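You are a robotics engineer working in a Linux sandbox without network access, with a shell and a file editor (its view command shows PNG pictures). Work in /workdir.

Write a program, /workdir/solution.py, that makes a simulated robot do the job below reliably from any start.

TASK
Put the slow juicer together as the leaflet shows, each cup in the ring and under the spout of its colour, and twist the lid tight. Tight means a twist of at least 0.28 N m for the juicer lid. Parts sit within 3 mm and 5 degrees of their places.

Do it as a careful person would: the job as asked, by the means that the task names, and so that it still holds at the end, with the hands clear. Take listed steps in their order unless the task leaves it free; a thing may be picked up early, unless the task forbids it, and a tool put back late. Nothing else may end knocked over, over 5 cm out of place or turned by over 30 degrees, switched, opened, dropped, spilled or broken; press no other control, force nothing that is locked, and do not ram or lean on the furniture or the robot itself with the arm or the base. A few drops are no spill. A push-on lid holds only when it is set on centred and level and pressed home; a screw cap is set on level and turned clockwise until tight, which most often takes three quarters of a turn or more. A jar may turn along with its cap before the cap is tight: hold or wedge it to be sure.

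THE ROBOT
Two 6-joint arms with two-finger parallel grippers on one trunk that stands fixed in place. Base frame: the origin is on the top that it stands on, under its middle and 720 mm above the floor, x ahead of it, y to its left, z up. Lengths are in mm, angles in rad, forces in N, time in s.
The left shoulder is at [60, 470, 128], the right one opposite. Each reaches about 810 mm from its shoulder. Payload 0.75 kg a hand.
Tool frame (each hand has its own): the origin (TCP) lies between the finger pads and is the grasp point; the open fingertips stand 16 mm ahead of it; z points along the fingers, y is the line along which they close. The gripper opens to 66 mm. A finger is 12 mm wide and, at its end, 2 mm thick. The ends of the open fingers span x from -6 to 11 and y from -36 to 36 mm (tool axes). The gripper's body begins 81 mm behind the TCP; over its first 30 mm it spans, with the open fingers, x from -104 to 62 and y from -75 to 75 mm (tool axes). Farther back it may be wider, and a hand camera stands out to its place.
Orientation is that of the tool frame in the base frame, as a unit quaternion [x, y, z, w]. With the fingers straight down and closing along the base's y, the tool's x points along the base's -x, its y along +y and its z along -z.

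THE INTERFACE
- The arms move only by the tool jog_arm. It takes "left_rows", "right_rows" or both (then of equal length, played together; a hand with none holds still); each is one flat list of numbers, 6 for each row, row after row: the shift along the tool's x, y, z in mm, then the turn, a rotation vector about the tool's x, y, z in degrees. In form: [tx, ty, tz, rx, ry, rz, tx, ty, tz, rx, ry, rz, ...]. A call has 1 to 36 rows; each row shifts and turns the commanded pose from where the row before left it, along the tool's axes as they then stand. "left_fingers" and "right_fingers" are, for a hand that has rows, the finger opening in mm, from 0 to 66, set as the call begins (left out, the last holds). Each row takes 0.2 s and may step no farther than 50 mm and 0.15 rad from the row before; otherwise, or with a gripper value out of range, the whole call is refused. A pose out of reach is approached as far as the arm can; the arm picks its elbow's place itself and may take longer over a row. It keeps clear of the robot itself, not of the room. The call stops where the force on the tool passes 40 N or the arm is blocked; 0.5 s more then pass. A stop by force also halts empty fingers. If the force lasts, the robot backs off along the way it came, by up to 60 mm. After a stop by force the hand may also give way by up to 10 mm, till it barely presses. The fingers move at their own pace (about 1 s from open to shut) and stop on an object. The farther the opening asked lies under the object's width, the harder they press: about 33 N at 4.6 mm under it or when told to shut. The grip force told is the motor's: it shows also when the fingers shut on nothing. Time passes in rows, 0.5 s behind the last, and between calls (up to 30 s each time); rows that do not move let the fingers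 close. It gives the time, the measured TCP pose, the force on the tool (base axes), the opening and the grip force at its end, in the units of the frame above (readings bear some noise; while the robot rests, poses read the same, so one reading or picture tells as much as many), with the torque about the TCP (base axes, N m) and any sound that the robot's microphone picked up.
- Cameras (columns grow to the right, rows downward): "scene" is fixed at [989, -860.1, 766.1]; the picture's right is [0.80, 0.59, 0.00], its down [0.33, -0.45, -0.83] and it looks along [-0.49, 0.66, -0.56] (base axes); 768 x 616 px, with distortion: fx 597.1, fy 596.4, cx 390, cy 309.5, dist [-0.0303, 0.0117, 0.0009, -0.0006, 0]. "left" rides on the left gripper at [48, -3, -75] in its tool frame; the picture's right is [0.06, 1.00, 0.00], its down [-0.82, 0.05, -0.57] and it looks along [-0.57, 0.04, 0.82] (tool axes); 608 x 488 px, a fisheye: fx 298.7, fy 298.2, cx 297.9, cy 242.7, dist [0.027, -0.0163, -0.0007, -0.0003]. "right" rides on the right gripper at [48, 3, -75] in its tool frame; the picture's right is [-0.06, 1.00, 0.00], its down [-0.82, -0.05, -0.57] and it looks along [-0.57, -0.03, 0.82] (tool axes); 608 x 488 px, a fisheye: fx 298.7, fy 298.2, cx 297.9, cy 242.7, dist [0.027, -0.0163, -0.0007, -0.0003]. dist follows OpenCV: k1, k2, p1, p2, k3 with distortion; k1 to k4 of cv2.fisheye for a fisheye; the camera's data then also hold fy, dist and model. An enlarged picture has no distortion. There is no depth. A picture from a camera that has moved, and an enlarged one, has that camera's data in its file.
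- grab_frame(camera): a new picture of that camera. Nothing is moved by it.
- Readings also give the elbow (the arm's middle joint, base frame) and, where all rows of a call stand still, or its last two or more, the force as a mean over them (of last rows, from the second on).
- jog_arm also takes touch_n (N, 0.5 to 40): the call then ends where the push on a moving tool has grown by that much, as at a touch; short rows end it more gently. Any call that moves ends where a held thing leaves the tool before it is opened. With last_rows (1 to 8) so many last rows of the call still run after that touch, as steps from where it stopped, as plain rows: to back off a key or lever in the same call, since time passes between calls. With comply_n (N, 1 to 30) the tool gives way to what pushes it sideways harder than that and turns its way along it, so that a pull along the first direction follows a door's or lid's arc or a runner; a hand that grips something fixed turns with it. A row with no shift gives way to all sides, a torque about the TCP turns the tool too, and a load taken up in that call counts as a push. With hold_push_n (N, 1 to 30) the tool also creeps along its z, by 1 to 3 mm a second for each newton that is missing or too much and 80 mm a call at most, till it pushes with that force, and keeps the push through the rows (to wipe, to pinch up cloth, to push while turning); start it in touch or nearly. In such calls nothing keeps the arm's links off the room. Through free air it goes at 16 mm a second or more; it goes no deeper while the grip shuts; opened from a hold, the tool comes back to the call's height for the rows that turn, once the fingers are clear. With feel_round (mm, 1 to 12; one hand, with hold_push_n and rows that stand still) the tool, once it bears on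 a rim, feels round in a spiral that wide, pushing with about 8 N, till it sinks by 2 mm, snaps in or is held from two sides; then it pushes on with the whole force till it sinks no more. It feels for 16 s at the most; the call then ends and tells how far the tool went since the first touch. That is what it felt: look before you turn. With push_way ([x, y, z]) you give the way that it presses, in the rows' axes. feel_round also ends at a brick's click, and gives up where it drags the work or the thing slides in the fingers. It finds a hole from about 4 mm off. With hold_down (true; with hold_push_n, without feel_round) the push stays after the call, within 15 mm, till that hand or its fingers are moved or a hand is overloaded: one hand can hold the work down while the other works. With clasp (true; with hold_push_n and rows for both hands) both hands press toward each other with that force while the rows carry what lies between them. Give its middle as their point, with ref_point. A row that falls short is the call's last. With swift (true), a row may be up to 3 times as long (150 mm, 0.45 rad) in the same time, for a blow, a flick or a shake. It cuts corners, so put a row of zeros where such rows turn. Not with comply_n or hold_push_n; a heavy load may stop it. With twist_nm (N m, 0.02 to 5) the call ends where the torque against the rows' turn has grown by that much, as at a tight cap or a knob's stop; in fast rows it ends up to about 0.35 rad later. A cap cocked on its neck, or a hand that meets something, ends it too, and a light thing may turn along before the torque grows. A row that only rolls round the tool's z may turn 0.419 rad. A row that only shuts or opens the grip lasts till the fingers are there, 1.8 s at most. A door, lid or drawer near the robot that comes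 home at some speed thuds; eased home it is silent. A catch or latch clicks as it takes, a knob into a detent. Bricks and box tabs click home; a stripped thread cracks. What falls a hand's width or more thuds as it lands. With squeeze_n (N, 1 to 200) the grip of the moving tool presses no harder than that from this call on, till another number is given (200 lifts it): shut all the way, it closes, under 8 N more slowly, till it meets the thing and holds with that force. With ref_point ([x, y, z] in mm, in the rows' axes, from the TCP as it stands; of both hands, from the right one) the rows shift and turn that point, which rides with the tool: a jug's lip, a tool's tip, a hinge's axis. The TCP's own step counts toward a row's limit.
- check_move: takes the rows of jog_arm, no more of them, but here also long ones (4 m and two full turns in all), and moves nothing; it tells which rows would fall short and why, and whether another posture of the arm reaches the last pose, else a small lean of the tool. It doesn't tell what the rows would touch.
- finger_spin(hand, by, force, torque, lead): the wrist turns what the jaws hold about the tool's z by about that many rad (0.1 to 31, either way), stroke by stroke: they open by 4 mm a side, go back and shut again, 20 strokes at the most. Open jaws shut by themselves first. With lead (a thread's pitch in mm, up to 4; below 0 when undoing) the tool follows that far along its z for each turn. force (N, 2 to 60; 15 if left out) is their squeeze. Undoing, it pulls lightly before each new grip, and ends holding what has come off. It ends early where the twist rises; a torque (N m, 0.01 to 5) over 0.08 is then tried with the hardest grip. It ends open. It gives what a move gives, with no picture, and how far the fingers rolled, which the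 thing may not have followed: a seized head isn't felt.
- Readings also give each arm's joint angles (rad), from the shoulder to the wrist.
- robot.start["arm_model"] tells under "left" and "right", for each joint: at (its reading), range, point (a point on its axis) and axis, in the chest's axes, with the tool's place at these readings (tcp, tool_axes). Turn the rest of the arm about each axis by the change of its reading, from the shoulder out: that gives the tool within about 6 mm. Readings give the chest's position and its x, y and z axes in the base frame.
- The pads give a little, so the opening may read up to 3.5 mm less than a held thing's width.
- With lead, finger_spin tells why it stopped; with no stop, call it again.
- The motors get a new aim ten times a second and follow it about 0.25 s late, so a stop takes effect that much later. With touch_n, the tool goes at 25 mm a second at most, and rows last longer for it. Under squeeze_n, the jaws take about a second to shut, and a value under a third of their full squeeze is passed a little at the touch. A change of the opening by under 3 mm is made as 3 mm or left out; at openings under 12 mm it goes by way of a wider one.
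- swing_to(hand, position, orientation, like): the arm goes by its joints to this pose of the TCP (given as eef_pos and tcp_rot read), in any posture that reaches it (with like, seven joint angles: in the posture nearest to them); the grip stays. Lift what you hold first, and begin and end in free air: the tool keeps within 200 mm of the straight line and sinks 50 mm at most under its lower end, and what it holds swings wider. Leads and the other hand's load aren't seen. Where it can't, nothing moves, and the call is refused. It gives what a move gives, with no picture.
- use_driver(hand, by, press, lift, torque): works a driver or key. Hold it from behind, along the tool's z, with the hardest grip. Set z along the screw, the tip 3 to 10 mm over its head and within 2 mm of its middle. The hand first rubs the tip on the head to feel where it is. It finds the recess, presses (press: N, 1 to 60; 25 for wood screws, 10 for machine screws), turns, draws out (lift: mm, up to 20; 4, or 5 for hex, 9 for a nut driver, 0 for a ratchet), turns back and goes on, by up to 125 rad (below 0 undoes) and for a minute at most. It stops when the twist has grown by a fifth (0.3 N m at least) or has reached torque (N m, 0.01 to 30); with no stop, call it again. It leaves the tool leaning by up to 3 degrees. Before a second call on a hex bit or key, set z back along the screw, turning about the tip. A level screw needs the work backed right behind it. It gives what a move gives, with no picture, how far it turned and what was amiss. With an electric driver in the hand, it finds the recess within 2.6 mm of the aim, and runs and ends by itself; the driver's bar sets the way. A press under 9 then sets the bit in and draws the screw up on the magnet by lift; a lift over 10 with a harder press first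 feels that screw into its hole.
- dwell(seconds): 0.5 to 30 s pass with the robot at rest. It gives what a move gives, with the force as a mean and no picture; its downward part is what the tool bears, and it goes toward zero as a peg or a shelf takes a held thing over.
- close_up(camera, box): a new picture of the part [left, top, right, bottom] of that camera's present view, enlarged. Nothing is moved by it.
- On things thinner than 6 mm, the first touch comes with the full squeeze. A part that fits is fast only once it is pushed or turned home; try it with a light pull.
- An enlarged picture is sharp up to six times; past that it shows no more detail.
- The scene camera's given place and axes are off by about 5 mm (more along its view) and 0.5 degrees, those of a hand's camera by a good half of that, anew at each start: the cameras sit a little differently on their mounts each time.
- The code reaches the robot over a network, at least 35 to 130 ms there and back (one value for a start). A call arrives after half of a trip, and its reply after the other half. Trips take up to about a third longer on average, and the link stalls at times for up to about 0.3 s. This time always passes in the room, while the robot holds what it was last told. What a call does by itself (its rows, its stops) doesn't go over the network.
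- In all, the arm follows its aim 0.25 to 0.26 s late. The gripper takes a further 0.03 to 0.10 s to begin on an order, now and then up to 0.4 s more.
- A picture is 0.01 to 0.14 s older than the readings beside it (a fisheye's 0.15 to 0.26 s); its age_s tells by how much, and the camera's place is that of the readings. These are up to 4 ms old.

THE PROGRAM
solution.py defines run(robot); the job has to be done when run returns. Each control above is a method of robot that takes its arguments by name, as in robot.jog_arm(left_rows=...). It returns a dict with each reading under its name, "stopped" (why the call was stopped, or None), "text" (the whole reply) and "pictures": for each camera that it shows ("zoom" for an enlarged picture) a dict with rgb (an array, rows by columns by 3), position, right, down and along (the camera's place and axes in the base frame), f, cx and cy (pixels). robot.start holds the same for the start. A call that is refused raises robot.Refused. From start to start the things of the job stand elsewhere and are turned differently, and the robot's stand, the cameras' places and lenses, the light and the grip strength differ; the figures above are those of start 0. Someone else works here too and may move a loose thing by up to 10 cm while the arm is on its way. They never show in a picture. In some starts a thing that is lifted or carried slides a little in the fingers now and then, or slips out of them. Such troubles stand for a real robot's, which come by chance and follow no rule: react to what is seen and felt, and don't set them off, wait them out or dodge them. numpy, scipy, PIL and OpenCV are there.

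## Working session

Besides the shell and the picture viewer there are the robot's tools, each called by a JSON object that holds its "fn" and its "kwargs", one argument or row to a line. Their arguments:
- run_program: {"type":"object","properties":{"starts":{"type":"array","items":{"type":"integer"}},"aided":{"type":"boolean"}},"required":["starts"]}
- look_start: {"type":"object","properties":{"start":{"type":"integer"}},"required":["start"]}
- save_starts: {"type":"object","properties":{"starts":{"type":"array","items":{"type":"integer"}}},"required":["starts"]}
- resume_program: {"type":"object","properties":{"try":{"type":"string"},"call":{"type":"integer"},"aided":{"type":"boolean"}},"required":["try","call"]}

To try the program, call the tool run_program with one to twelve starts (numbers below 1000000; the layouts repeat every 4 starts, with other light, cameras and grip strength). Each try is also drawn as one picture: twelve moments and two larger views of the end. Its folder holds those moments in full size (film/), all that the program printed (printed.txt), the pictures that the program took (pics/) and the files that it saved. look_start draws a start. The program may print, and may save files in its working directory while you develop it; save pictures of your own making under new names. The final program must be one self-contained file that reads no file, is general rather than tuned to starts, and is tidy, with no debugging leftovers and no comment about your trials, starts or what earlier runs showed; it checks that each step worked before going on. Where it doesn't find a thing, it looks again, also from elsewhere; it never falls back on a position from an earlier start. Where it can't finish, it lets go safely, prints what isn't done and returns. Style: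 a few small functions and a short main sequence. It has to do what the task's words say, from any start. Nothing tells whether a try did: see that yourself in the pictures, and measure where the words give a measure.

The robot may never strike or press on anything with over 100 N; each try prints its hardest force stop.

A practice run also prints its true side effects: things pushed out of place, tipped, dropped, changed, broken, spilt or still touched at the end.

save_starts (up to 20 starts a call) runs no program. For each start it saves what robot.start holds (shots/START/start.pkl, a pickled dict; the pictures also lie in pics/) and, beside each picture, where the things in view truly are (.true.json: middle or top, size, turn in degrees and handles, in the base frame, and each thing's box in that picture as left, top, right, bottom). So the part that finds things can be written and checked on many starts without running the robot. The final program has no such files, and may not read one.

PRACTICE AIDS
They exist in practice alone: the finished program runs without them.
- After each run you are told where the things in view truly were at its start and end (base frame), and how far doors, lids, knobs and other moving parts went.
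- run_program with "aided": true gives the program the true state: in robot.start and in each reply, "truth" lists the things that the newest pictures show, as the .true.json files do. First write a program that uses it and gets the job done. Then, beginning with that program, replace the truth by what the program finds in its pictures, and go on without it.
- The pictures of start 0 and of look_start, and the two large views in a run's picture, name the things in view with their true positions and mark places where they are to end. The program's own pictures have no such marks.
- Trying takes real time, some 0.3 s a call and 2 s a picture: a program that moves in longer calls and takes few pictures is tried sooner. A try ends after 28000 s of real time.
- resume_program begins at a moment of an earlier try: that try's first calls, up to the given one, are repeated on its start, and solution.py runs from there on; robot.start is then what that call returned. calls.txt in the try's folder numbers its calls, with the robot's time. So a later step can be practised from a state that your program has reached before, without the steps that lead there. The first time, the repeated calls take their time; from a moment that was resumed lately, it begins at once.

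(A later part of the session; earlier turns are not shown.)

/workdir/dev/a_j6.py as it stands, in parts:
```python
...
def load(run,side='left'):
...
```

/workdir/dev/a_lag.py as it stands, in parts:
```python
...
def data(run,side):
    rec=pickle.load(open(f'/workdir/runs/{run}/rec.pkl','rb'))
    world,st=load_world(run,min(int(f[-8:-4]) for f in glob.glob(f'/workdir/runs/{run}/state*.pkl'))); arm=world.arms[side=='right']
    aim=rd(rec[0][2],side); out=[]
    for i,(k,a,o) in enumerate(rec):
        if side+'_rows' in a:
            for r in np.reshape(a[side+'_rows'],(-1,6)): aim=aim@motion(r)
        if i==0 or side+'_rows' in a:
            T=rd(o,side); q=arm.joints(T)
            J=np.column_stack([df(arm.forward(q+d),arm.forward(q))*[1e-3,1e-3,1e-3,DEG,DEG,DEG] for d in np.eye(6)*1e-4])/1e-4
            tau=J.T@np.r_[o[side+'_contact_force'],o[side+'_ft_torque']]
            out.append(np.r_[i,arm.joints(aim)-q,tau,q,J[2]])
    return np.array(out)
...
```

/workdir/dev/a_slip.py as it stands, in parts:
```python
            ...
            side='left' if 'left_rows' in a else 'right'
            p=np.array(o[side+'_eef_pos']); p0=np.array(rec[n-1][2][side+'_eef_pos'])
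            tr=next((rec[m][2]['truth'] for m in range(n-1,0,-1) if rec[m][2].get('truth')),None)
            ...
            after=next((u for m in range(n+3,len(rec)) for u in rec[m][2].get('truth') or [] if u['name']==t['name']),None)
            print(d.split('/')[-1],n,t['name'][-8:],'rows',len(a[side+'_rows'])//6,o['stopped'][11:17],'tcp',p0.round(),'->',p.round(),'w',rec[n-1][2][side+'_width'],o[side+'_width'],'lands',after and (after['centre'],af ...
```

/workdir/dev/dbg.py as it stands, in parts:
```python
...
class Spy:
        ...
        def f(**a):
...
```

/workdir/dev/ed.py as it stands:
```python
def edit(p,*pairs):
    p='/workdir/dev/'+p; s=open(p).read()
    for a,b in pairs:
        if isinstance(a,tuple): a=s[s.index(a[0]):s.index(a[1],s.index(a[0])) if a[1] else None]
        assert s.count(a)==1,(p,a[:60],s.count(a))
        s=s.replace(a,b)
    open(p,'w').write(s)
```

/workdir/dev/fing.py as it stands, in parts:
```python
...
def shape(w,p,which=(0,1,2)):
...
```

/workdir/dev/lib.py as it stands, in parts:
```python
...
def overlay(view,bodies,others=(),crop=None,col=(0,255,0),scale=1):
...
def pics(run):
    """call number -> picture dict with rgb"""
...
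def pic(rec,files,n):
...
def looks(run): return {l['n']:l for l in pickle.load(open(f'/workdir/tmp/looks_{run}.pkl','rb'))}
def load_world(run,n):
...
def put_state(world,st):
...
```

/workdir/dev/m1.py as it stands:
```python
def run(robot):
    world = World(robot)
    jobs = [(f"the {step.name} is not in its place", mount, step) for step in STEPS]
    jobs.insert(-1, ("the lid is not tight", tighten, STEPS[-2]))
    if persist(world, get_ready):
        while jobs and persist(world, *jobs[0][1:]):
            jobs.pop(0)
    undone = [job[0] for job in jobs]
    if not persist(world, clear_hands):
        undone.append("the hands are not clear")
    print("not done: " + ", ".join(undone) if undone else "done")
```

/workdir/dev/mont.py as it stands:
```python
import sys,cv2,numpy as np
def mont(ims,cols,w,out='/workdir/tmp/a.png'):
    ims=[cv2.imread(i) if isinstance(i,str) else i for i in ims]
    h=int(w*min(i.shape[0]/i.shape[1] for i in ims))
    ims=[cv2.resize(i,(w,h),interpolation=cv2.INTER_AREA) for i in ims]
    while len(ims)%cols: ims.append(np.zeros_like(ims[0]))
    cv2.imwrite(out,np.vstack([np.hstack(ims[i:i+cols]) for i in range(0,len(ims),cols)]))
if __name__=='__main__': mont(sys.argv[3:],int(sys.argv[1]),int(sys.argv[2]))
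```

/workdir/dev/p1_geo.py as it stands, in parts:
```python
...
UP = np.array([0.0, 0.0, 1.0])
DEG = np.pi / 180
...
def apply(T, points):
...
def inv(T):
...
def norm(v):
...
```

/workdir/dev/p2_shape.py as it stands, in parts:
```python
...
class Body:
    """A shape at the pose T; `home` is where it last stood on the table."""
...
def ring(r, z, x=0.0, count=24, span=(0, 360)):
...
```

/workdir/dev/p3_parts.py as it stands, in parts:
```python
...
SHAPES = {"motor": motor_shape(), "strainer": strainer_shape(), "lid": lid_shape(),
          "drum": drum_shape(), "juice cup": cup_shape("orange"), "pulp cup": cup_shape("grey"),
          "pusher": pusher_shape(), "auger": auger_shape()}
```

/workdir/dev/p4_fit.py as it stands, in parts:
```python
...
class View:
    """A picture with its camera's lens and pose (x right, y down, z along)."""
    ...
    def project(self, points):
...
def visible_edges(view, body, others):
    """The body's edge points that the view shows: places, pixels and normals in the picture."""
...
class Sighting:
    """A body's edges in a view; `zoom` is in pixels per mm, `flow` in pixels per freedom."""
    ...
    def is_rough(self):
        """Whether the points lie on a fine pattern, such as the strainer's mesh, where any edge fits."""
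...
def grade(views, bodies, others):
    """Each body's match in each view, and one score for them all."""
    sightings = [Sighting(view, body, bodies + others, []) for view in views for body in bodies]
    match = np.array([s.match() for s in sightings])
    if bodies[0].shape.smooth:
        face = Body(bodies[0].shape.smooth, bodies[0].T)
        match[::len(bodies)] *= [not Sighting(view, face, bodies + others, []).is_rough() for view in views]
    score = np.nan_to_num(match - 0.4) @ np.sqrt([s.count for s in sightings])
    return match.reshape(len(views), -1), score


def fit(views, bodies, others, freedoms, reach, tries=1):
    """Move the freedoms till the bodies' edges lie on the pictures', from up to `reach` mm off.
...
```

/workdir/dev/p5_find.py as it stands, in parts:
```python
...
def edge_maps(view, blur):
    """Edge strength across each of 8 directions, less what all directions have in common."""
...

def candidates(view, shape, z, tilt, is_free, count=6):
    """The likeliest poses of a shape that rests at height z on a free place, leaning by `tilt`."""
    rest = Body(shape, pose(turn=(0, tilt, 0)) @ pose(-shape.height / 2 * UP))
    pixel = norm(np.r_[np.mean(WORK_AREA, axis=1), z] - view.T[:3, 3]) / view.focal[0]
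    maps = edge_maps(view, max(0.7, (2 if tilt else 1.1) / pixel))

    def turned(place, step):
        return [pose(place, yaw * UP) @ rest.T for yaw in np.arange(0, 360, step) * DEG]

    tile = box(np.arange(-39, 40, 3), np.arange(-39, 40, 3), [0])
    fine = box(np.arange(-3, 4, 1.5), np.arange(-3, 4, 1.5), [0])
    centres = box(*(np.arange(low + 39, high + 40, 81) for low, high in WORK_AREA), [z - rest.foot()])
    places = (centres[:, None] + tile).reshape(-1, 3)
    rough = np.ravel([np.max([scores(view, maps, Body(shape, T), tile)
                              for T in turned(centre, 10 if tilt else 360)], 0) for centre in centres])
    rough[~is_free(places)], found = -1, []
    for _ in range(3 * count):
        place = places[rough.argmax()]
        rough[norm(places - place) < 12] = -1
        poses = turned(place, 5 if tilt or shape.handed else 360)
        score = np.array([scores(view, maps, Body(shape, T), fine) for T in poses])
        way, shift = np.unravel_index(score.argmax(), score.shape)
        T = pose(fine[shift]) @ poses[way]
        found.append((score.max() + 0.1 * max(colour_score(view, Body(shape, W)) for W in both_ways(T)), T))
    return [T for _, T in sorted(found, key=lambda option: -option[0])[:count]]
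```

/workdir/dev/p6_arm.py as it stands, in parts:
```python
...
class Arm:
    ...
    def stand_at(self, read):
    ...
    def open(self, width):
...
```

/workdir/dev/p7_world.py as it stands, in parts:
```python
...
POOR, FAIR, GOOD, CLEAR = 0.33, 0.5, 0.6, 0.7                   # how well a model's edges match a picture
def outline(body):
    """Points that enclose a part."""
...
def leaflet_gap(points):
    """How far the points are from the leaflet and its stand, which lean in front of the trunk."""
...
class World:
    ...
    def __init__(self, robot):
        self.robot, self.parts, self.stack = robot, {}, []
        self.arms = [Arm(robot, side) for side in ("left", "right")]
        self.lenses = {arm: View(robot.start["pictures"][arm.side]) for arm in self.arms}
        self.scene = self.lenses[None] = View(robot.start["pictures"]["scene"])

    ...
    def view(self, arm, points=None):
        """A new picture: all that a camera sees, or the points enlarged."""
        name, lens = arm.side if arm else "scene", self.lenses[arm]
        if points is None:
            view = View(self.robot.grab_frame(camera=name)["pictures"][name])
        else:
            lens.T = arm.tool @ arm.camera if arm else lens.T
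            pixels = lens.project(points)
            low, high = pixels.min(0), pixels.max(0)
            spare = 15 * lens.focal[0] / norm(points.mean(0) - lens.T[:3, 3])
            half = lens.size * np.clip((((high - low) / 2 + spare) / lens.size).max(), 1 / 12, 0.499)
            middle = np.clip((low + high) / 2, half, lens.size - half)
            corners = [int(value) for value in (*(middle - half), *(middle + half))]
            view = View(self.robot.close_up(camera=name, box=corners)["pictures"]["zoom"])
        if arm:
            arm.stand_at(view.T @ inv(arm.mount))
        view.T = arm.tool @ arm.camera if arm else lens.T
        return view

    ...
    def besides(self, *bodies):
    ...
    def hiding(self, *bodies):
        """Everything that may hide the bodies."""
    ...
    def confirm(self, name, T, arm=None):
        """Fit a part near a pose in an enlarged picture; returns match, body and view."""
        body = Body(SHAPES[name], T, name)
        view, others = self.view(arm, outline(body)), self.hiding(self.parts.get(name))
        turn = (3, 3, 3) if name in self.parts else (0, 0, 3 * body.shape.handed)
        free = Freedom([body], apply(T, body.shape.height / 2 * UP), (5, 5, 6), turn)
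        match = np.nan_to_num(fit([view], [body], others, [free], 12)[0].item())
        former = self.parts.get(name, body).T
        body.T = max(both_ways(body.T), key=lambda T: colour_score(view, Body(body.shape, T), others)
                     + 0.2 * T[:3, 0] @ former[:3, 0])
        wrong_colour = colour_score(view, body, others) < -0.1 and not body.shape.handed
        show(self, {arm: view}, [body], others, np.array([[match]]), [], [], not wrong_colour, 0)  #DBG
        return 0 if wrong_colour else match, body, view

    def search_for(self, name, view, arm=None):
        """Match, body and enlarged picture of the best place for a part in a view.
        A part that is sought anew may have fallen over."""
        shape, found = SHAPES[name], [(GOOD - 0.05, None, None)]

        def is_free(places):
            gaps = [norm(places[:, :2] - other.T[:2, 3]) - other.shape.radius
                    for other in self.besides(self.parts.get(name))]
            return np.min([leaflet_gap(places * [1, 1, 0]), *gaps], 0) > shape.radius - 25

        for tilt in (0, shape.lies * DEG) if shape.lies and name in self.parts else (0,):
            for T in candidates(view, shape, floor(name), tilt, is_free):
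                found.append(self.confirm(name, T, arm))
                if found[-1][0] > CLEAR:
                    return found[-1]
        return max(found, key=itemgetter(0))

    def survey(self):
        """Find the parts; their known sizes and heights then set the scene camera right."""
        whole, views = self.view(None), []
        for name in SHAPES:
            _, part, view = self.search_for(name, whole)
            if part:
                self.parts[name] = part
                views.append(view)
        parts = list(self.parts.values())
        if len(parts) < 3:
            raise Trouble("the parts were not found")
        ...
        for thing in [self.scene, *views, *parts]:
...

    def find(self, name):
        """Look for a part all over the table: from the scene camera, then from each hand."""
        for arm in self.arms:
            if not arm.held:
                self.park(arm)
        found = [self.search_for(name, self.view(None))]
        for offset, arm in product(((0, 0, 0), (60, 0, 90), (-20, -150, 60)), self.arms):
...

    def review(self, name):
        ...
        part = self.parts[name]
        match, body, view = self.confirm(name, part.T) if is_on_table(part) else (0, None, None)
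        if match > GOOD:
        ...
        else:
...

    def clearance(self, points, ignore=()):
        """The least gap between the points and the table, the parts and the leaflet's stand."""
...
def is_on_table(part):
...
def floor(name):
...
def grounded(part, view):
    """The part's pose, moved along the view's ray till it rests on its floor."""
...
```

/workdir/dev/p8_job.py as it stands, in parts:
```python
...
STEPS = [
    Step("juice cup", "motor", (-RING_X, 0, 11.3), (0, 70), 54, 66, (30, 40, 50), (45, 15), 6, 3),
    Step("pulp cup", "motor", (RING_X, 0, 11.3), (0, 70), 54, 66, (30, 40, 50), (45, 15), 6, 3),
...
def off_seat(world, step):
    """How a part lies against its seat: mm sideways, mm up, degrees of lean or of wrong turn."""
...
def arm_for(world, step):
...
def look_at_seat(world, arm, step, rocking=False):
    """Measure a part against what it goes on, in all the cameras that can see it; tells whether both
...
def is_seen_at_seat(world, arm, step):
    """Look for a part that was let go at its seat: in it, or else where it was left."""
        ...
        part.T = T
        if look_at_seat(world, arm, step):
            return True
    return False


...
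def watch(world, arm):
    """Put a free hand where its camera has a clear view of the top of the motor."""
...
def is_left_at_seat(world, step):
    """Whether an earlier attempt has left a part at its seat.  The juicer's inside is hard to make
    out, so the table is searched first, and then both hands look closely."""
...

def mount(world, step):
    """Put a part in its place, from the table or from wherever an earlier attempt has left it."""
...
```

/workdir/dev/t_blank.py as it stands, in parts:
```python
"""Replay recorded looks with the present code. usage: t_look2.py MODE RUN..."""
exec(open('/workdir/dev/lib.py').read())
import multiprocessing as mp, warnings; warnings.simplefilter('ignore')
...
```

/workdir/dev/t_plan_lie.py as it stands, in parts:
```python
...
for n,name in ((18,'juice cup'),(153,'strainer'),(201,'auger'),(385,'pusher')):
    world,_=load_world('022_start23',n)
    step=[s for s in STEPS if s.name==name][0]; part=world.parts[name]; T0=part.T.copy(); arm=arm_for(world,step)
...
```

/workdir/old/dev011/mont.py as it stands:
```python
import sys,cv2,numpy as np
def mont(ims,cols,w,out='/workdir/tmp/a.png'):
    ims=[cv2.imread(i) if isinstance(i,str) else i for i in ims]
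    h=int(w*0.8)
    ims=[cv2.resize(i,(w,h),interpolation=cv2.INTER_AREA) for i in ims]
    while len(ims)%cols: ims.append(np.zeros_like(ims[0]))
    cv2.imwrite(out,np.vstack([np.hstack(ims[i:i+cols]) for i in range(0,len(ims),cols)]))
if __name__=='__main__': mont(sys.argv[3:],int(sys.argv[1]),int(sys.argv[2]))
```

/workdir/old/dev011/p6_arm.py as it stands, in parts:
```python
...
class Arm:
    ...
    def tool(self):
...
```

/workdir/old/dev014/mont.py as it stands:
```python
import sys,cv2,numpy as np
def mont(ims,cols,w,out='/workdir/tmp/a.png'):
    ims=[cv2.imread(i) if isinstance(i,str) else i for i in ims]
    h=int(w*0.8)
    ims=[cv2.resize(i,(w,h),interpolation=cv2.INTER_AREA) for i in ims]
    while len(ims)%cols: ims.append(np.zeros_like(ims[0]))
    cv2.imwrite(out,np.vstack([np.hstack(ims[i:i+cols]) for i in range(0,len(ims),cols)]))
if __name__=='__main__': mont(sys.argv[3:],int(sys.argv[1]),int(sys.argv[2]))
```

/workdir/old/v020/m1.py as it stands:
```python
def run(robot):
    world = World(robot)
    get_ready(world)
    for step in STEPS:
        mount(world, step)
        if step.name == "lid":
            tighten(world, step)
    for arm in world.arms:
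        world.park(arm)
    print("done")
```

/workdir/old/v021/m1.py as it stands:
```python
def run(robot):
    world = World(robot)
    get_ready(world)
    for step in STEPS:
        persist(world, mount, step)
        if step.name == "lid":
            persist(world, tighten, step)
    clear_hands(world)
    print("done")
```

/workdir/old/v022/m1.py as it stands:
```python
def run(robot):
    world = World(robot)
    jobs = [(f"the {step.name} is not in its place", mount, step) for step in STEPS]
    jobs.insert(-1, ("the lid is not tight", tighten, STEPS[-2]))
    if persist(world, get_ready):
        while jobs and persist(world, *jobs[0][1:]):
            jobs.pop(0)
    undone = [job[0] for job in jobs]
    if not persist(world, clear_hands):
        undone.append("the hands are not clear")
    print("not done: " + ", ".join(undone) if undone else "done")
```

```bash
cd /workdir; sed -i "s/p0=np.array(rec\[n-1\]\[2\]\[side+'_eef_pos'\])/pr=next(rec[m][2] for m in range(n-1,0,-1) if side+'_eef_pos' in rec[m][2]); p0=np.array(pr[side+'_eef_pos'])/; s/rec\[n-1\]\[2\]\[side+'_width'\]/pr[side+'_width']/" dev/a_slip.py; python3 dev/a_slip.py; cd runs/027_start29; python3 ../../dev/mont.py 3 1500 look0505.jpg look0526.jpg look0568.jpg look0693.jpg $(ls pics/*left.png | awk -F'[/_]' '$2>150' | sed -n '12p;16p')
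```

```text
021_start11 89 pulp cup rows 9 row 9  tcp [510. 150. 188.] -> [468.  74. 133.] w 52.5 0.0 lands ([475.0, 68.0, 65.0], 18)
021_start11 1440 er auger rows 7 row 5  tcp [467. -63. 249.] -> [ 495. -121.  239.] w 16.1 0.0 lands ([468.0, -33.0, 206.0], 69)
021_start12 168 strainer rows 26 row 6  tcp [609. 249. 123.] -> [608. 250. 216.] w 6.3 0.0 lands ([597.0, 229.0, 46.0], 0)
021_start12 622 icer lid rows 7 row 7  tcp [421. 312.  80.] -> [419. 312. 114.] w 47.7 12.1 lands ([414.0, 307.0, 51.0], 0)
022_start12 51 uice cup rows 10 row 10 tcp [ 482. -217.  206.] -> [ 465. -171.  138.] w 54.1 1.8 lands ([478.0, -180.0, 66.0], 0)
022_start24 183 strainer rows 7 row 7  tcp [552. 275.  92.] -> [552. 275. 121.] w 6.2 0.0 lands ([563.0, 225.0, 46.0], 0)
026_start26 433 strainer rows 6 row 3  tcp [569.  66. 329.] -> [568.  66. 332.] w 4.8 0.0 lands ([533.0, 23.0, 167.0], 0)
027_start27 423 er auger rows 23 row 5  tcp [ 550. -274.  115.] -> [ 548. -274.  189.] w 17.1 0.0 lands ([551.0, -275.0, 51.0], 0)
027_start28 284 er auger rows 15 row 13 tcp [ 532. -220.  313.] -> [ 533. -278.  167.] w 17.3 0.0 lands ([2010.0, 365.0, -685.0], 70)
027_start29 247 er auger rows 24 row 5  tcp [ 551. -293.  114.] -> [ 551. -293.  179.] w 17.3 0.0 lands ([545.0, -283.0, 51.0], 0)
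027_start29 507 r pusher rows 7 row 7  tcp [379. 218.  86.] -> [379. 218. 117.] w 30.0 0.0 lands ([291.0, 163.0, 25.0], 82)
027_start31 338 icer lid rows 34 row 11 tcp [393. 357.  95.] -> [395. 358. 290.] w 47.3 0.0 lands ([410.0, 354.0, 51.0], 0)
027_start32 224 strainer rows 7 row 7  tcp [609. 247.  96.] -> [606. 246. 126.] w 6.3 0.0 lands ([578.0, 218.0, 46.0], 0)
```

View /workdir/runs/027_start29/film.png

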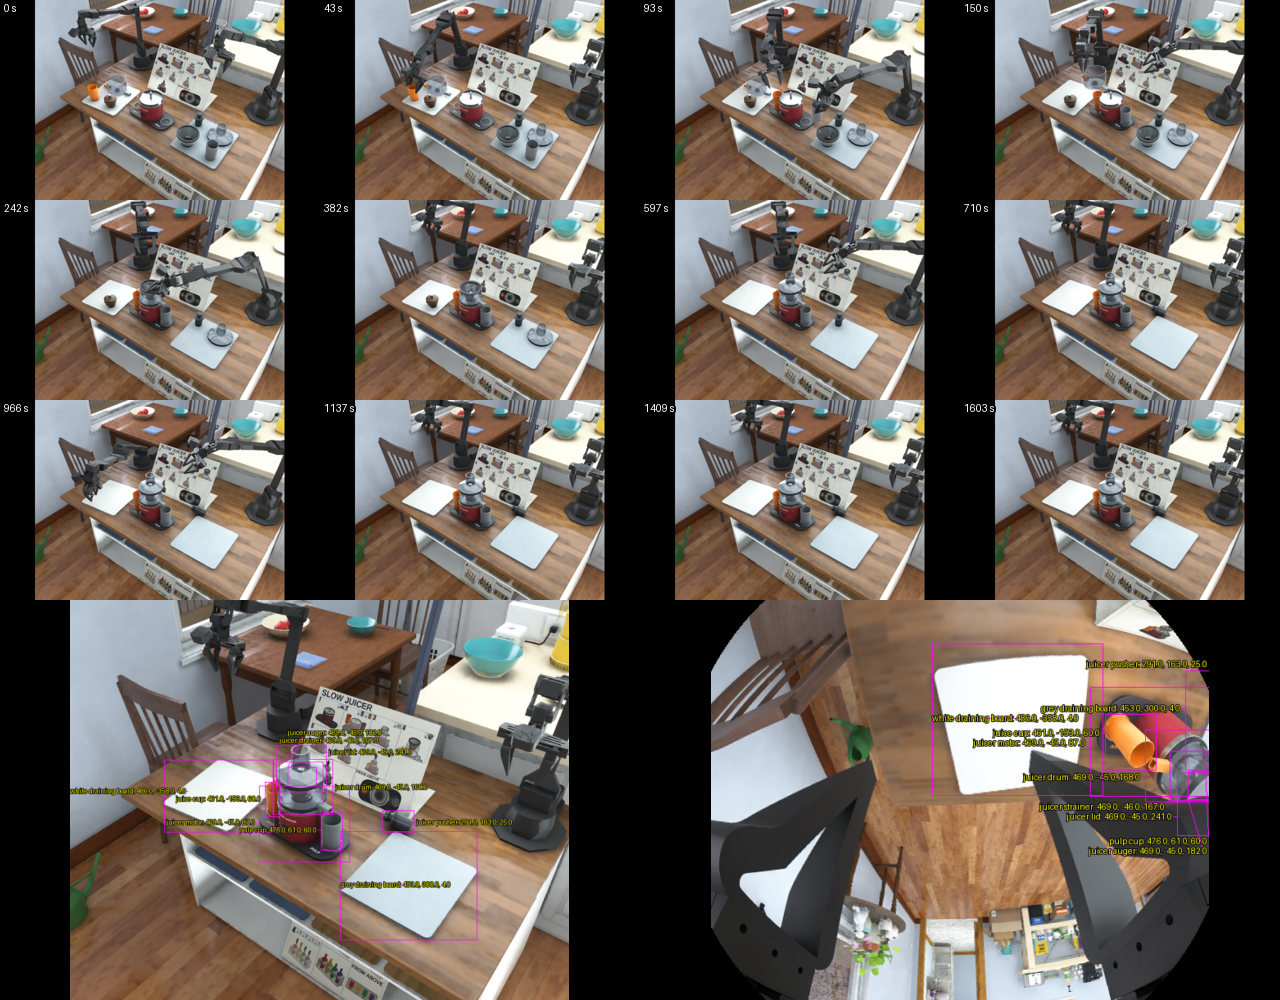

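```bash
cd /workdir/runs/027_start29; python3 ../../dev/mont.py 3 1500 look0526.jpg look0568.jpg look0693.jpg look0553.jpg look0530.jpg look0592.jpg; python3 - <<'E'
import json,glob
for s in range(4):
    j=json.load(open(f'/workdir/shots/{s}/pics/000_scene.true.json'))['things']
    print([{k:v for k,v in t.items() if k not in('box','handles','name')} for t in j if 'leaflet' in t['name'] or 'board' in t['name']])
E
```

```text
[{'centre': [187.0, -25.0, 133.0], 'size': [420.0, 193.0, 265.0], 'yaw': 95.0, 'tilt': 0, 'foot_top_z': [0.0, 265.0]}, {'centre': [477.0, 264.0, 4.0], 'size': [260.0, 280.0, 8.0], 'yaw': 99.0, 'tilt': 0, 'foot_top_z': [0.0, 8.0]}, {'centre': [459.0, -340.0, 4.0], 'size': [260.0, 280.0, 8.0], 'yaw': 90.0, 'tilt': 0, 'foot_top_z': [0.0, 8.0]}]
[{'centre': [173.0, -33.0, 133.0], 'size': [420.0, 193.0, 265.0], 'yaw': 92.0, 'tilt': 0, 'foot_top_z': [0.0, 265.0]}, {'centre': [453.0, 300.0, 4.0], 'size': [260.0, 280.0, 8.0], 'yaw': 90.0, 'tilt': 0, 'foot_top_z': [0.0, 8.0]}, {'centre': [486.0, -358.0, 4.0], 'size': [260.0, 280.0, 8.0], 'yaw': 97.0, 'tilt': 0, 'foot_top_z': [0.0, 8.0]}]
[{'centre': [457.0, 320.0, 4.0], 'size': [260.0, 280.0, 8.0], 'yaw': 90.0, 'tilt': 0, 'foot_top_z': [0.0, 8.0]}, {'centre': [475.0, -337.0, 4.0], 'size': [260.0, 280.0, 8.0], 'yaw': 93.0, 'tilt': 0, 'foot_top_z': [0.0, 8.0]}, {'centre': [164.0, -14.0, 133.0], 'size': [420.0, 193.0, 265.0], 'yaw': 91.0, 'tilt': 0, 'foot_top_z': [0.0, 265.0]}]
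[{'centre': [465.0, 299.0, 4.0], 'size': [260.0, 280.0, 8.0], 'yaw': 81.0, 'tilt': 0, 'foot_top_z': [0.0, 8.0]}, {'centre': [475.0, -340.0, 4.0], 'size': [260.0, 280.0, 8.0], 'yaw': 90.0, 'tilt': 0, 'foot_top_z': [0.0, 8.0]}, {'centre': [169.0, -58.0, 133.0], 'size': [420.0, 193.0, 265.0], 'yaw': 86.0, 'tilt': 0, 'foot_top_z': [0.0, 265.0]}]
```

View /workdir/tmp/a.png

```text
read_image /workdir/tmp/a.png failed: ret.returncode=1, ret.stderr=b'convert: the picture is 4500x2400 pixels; each side may be at most 4096\n'
```

```bash
cd /workdir/runs/027_start29; python3 ../../dev/mont.py 3 480 look0526.jpg look0568.jpg look0693.jpg look0553.jpg look0530.jpg look0592.jpg
```

```text
(no output)
```

View /workdir/tmp/a.png

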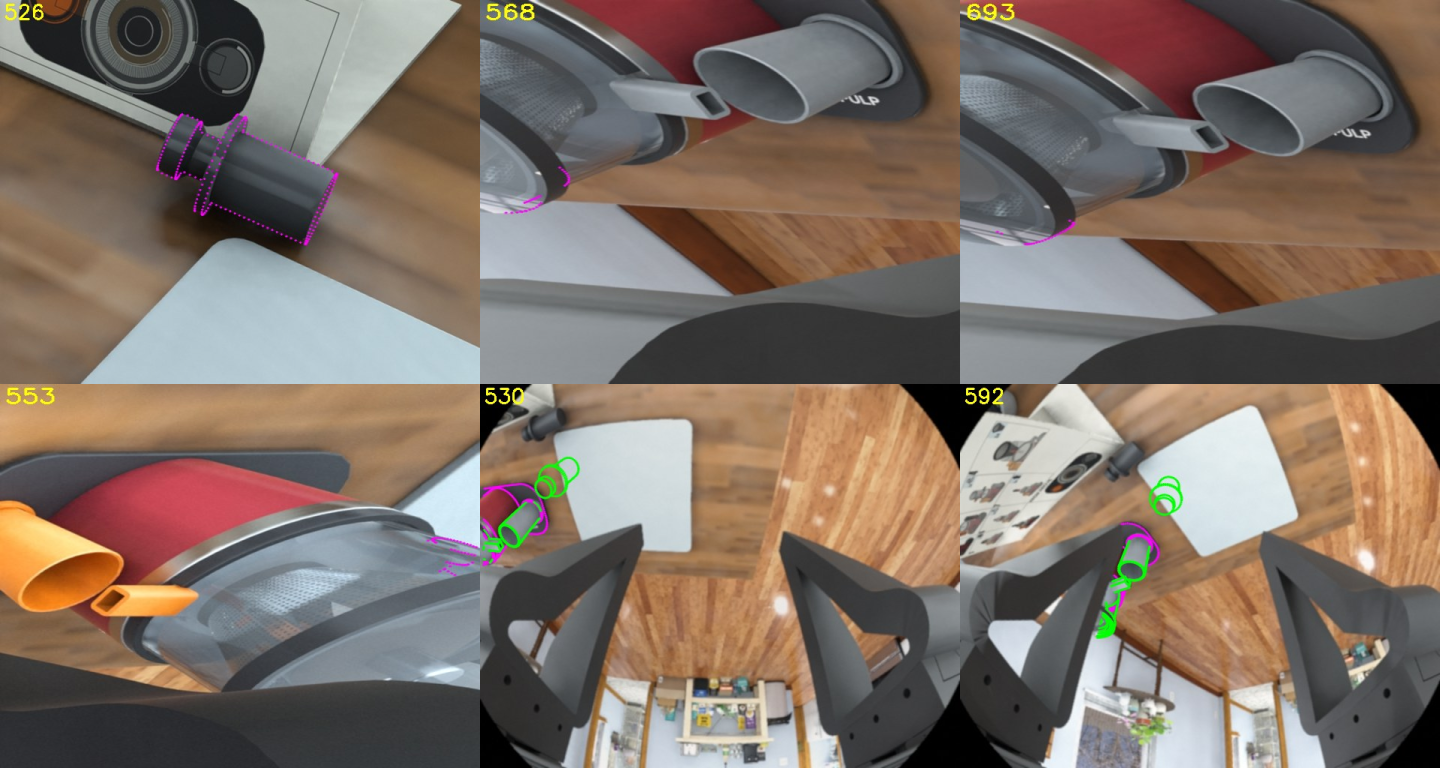

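```bash
cd /workdir; python3 - <<'E'
exec(open('dev/ed.py').read())
edit('p4_fit.py',
 ("""    if bodies[0].shape.smooth:
        face = Body(bodies[0].shape.smooth, bodies[0].T)
        match[::len(bodies)] *= [not Sighting(view, face, bodies + others, []).is_rough() for view in views]
""",""))
edit('p5_find.py',
 ("def candidates(view, shape, z, tilt, is_free, count=6):","def candidates(view, mask, shape, z, tilt, is_free, count=6):"),
 ("    maps = edge_maps(view,","    maps = mask * edge_maps(view,"))
edit('p7_world.py',
 ("""        match = np.nan_to_num(fit([view], [body], others, [free], 12)[0].item())
""","""        match = np.nan_to_num(fit([view], [body], others, [free], 12)[0].item())
        match *= min(3 * len(visible_edges(view, body, [body, *others])[0]) / len(body.shape.points), 1)
"""),
 ("    def search_for(",'''    def unexplained(self, view, name, arm):
        """The pixels where a lost part may show: beside the other parts and, for the scene camera,
        where something has changed since the survey."""
        mask = np.ones(view.rgb.shape[:2], np.uint8)
        if not arm:
            change = cv2.blur(view.tone - self.surveyed.tone, (3, 3))
            mask = cv2.dilate(mask * (norm(change - np.median(change)) > 0.2), np.ones((9, 9)))
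        for other in self.besides(self.parts[name]):
            for r, top in other.shape.bulk:
                pixels = view.project(apply(other.T, np.r_[ring(r, 0), ring(r, top)]))
                cv2.fillConvexPoly(mask, cv2.convexHull(pixels.astype(np.int32)), 0)
        return mask

    def search_for('''),
 (("        shape, found = SHAPES[name], [(GOOD","    def survey("),'''        shape, lost, found = SHAPES[name], name in self.parts, [(GOOD - 0.05, None, None)]
        mask = self.unexplained(view, name, arm) if lost else 1

        def is_free(places):
            gaps = [norm(places[:, :2] - other.T[:2, 3]) - other.shape.radius - shape.radius
                    for other in self.besides(self.parts.get(name))]
            return np.min([leaflet_gap(places * [1, 1, 0]), *gaps], 0) > -25

        for tilt in (0, shape.lies * DEG) if shape.lies and lost else (0,):
            for T in candidates(view, mask, shape, floor(name), tilt, is_free):
                match, body, closer = self.confirm(name, T, arm)
                found.append((match + 0.1 * (lost and not arm), body, closer))
                if found[-1][0] > CLEAR:
                    return found[-1]
        return max(found, key=itemgetter(0))

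'''),
 ("""        whole, views = self.view(None), []
""","""        self.surveyed, views = self.view(None), []
"""),
 ("self.search_for(name, whole)","self.search_for(name, self.surveyed)"),
 ("""        self.robot, self.parts, self.stack = robot, {}, []
""","""        self.robot, self.parts, self.stack, self.surveyed = robot, {}, [], None
"""),
 (("    def find(self","        for arm in self.arms:\n            if not arm.held:"),'''    def find(self, name, *found):
        """Look for a part all over the table: from the scene camera, then from each hand."""
'''),
 ("found = [self.search_for(name, self.view(None))]","found = [*found, self.search_for(name, self.view(None))]"),
 (("        match, body, view = self.confirm(name, part.T) if is_on","    def clearance("),'''        match, body, view = self.confirm(name, part.T if is_on_table(part) else part.home)
        if match > GOOD:
            part.T = grounded(body, view)
        else:
            self.find(name, (match, body, view))

'''))
edit('p8_job.py',
 ("""        if look_at_seat(world, arm, step):
            return True
    return False
""","""        if look_at_seat(world, arm, step) and not is_only_mesh(world, part):
            return True
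    return False


def is_only_mesh(world, part):
    \"\"\"Whether the strainer's mesh shows where a part's smooth face should be.\"\"\"
    face, others = Body(part.shape.smooth, part.T), world.hiding()
    return face.shape and Sighting(world.view(None, outline(part)), face, others, []).is_rough()
"""),
 (("    \"\"\"Whether an earlier attempt has left","def mount("),'''    """Whether an earlier attempt has left a part at its seat; both hands look into the juicer."""
    if off_seat(world, step)[0] > 60:
        return False
    for arm in world.arms * (not step.seat[0]):
        watch(world, arm)
    return is_seen_at_seat(world, arm_for(world, step), step)


'''))
E
cat > dev/t_lie.py <<'E'
exec(open('/workdir/dev/lib.py').read())
import multiprocessing as mp
def one(job):
    run,name,n0,cam=job
    rec,files=pics(run)
    st=[f for f in sorted(glob.glob(f'/workdir/runs/{run}/state*')) if int(f[-8:-4])<=n0][-1]; world,_=load_world(run,int(st[-8:-4]))
    G=[n for n in files if rec[n][0]=='grab_frame' and rec[n][1]['camera']==cam]
    n=[n for n in G if n>=n0][0]
    world.surveyed=View(pic(rec,files,[n for n in files if rec[n][0]=='grab_frame' and rec[n][1]['camera']=='scene'][0]))
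    v=View(pic(rec,files,n)); arm=None
    if cam=='scene': v.T=world.scene.T
    else:
        l=[l for l in pickle.load(open(f'/workdir/runs/{run}/looks.pkl','rb')) if l['n']>n][0]; put_state(world,l)
        arm=world.arms[cam=='right']; arm.stand_at(v.T@inv(arm.mount)); v.T=arm.tool@arm.camera
    t=time.process_time(); shape=SHAPES[name]
    def is_free(places):
        gaps = [norm(places[:, :2] - other.T[:2, 3]) - other.shape.radius-shape.radius for other in world.besides(world.parts.get(name))]
        return np.min([leaflet_gap(places * [1, 1, 0]), *gaps], 0) > - 25
    tr=[x for m in range(n,0,-1) for x in rec[m][2].get('truth') or [] if name in x['name']][0]
    mask=world.unexplained(v,name,arm)
    c=candidates(v,mask,shape,floor(name),shape.lies*DEG if tr['tilt']>20 else 0,is_free)
    im=overlay(v,[Body(shape,T) for T in c[:2]]); im[mask==0]//=3; cv2.imwrite(f'/workdir/tmp/lie_{run}_{n}.png',im)
    return run,name,n,cam,round(time.process_time()-t),tr['tilt'],[round(norm(apply(T,UP*shape.height/2)[:2]-tr['centre'][:2])) for T in c]
S='scene'
jobs=[('026_start25','juice cup',55,S),('026_start26','juice cup',58,S),('023_start24','juice cup',83,S),('025_start24','strainer',260,S),('025_start24','pusher',635,S),('026_start26','strainer',378,S),('026_start26','auger',528,S),('026_start26','pusher',698,S),
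('027_start29','pusher',516,S),('027_start29','pusher',531,'left'),('027_start29','pusher',593,'left'),('027_start29','auger',247,S),('027_start27','auger',423,S),('027_start31','lid',338,S),('027_start32','strainer',224,S),('027_start30','juice cup',51,S),
('022_start22','pusher',889,S),('022_start23','lid',285,S),('022_start25','drum',139,S),('022_start11','pulp cup',73,S),('022_start12','juice cup',52,S)]
with mp.Pool(2) as p:
    for o in p.map(one,jobs,1): print(*o)
E
rm -f tmp/lie_*; time python3 dev/t_lie.py; python3 dev/mont.py 3 500 tmp/lie_026_start25* tmp/lie_026_start26_717* tmp/lie_027_start29_5* tmp/lie_022_start25*
```

```text
multiprocessing.pool.RemoteTraceback: 
"""
Traceback (most recent call last):
  File "/workdir/dev/t_lie.py", line 8, in one
    n=[n for n in G if n>=n0][0]
      ~~~~~~~~~~~~~~~~~~~~~~~^^^
IndexError: list index out of range
"""

The above exception was the direct cause of the following exception:

Traceback (most recent call last):
  File "/workdir/dev/t_lie.py", line 29, in <module>
    for o in p.map(one,jobs,1): print(*o)
             ~~~~~^^^^^^^^^^^^
IndexError: list index out of range

real	2m40.448s
user	5m5.871s
sys	0m0.799s
```

View /workdir/tmp/a.png

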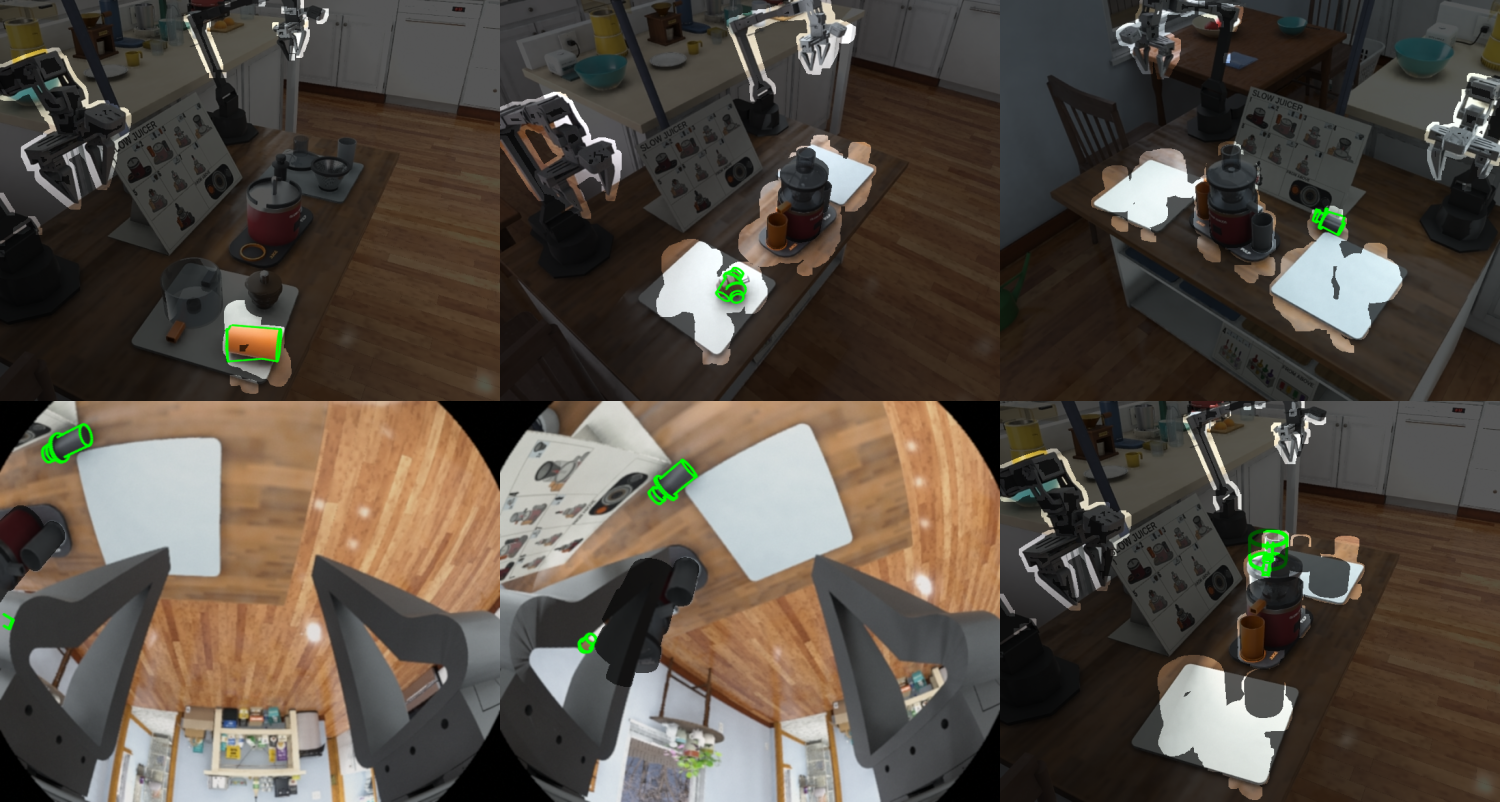

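```bash
cd /workdir && wc -l dev/p*.py dev/m1.py && cat dev/build.sh
```

```text
   82 dev/p1_geo.py
  114 dev/p2_shape.py
   92 dev/p3_parts.py
  215 dev/p4_fit.py
   76 dev/p5_find.py
  253 dev/p6_arm.py
  291 dev/p7_world.py
  472 dev/p8_job.py
   14 dev/plot.py
   11 dev/m1.py
 1620 total
#!/bin/bash
# build.sh MAIN [final]
cd /workdir/dev
if [ "$2" = final ]; then cat p[1-8]*.py $1 | grep -v '#DBG' > ../solution.py; else cat p[1-8]*.py $1 dbg.py > ../solution.py; fi
python3 -m py_compile ../solution.py && wc -l ../solution.py
```

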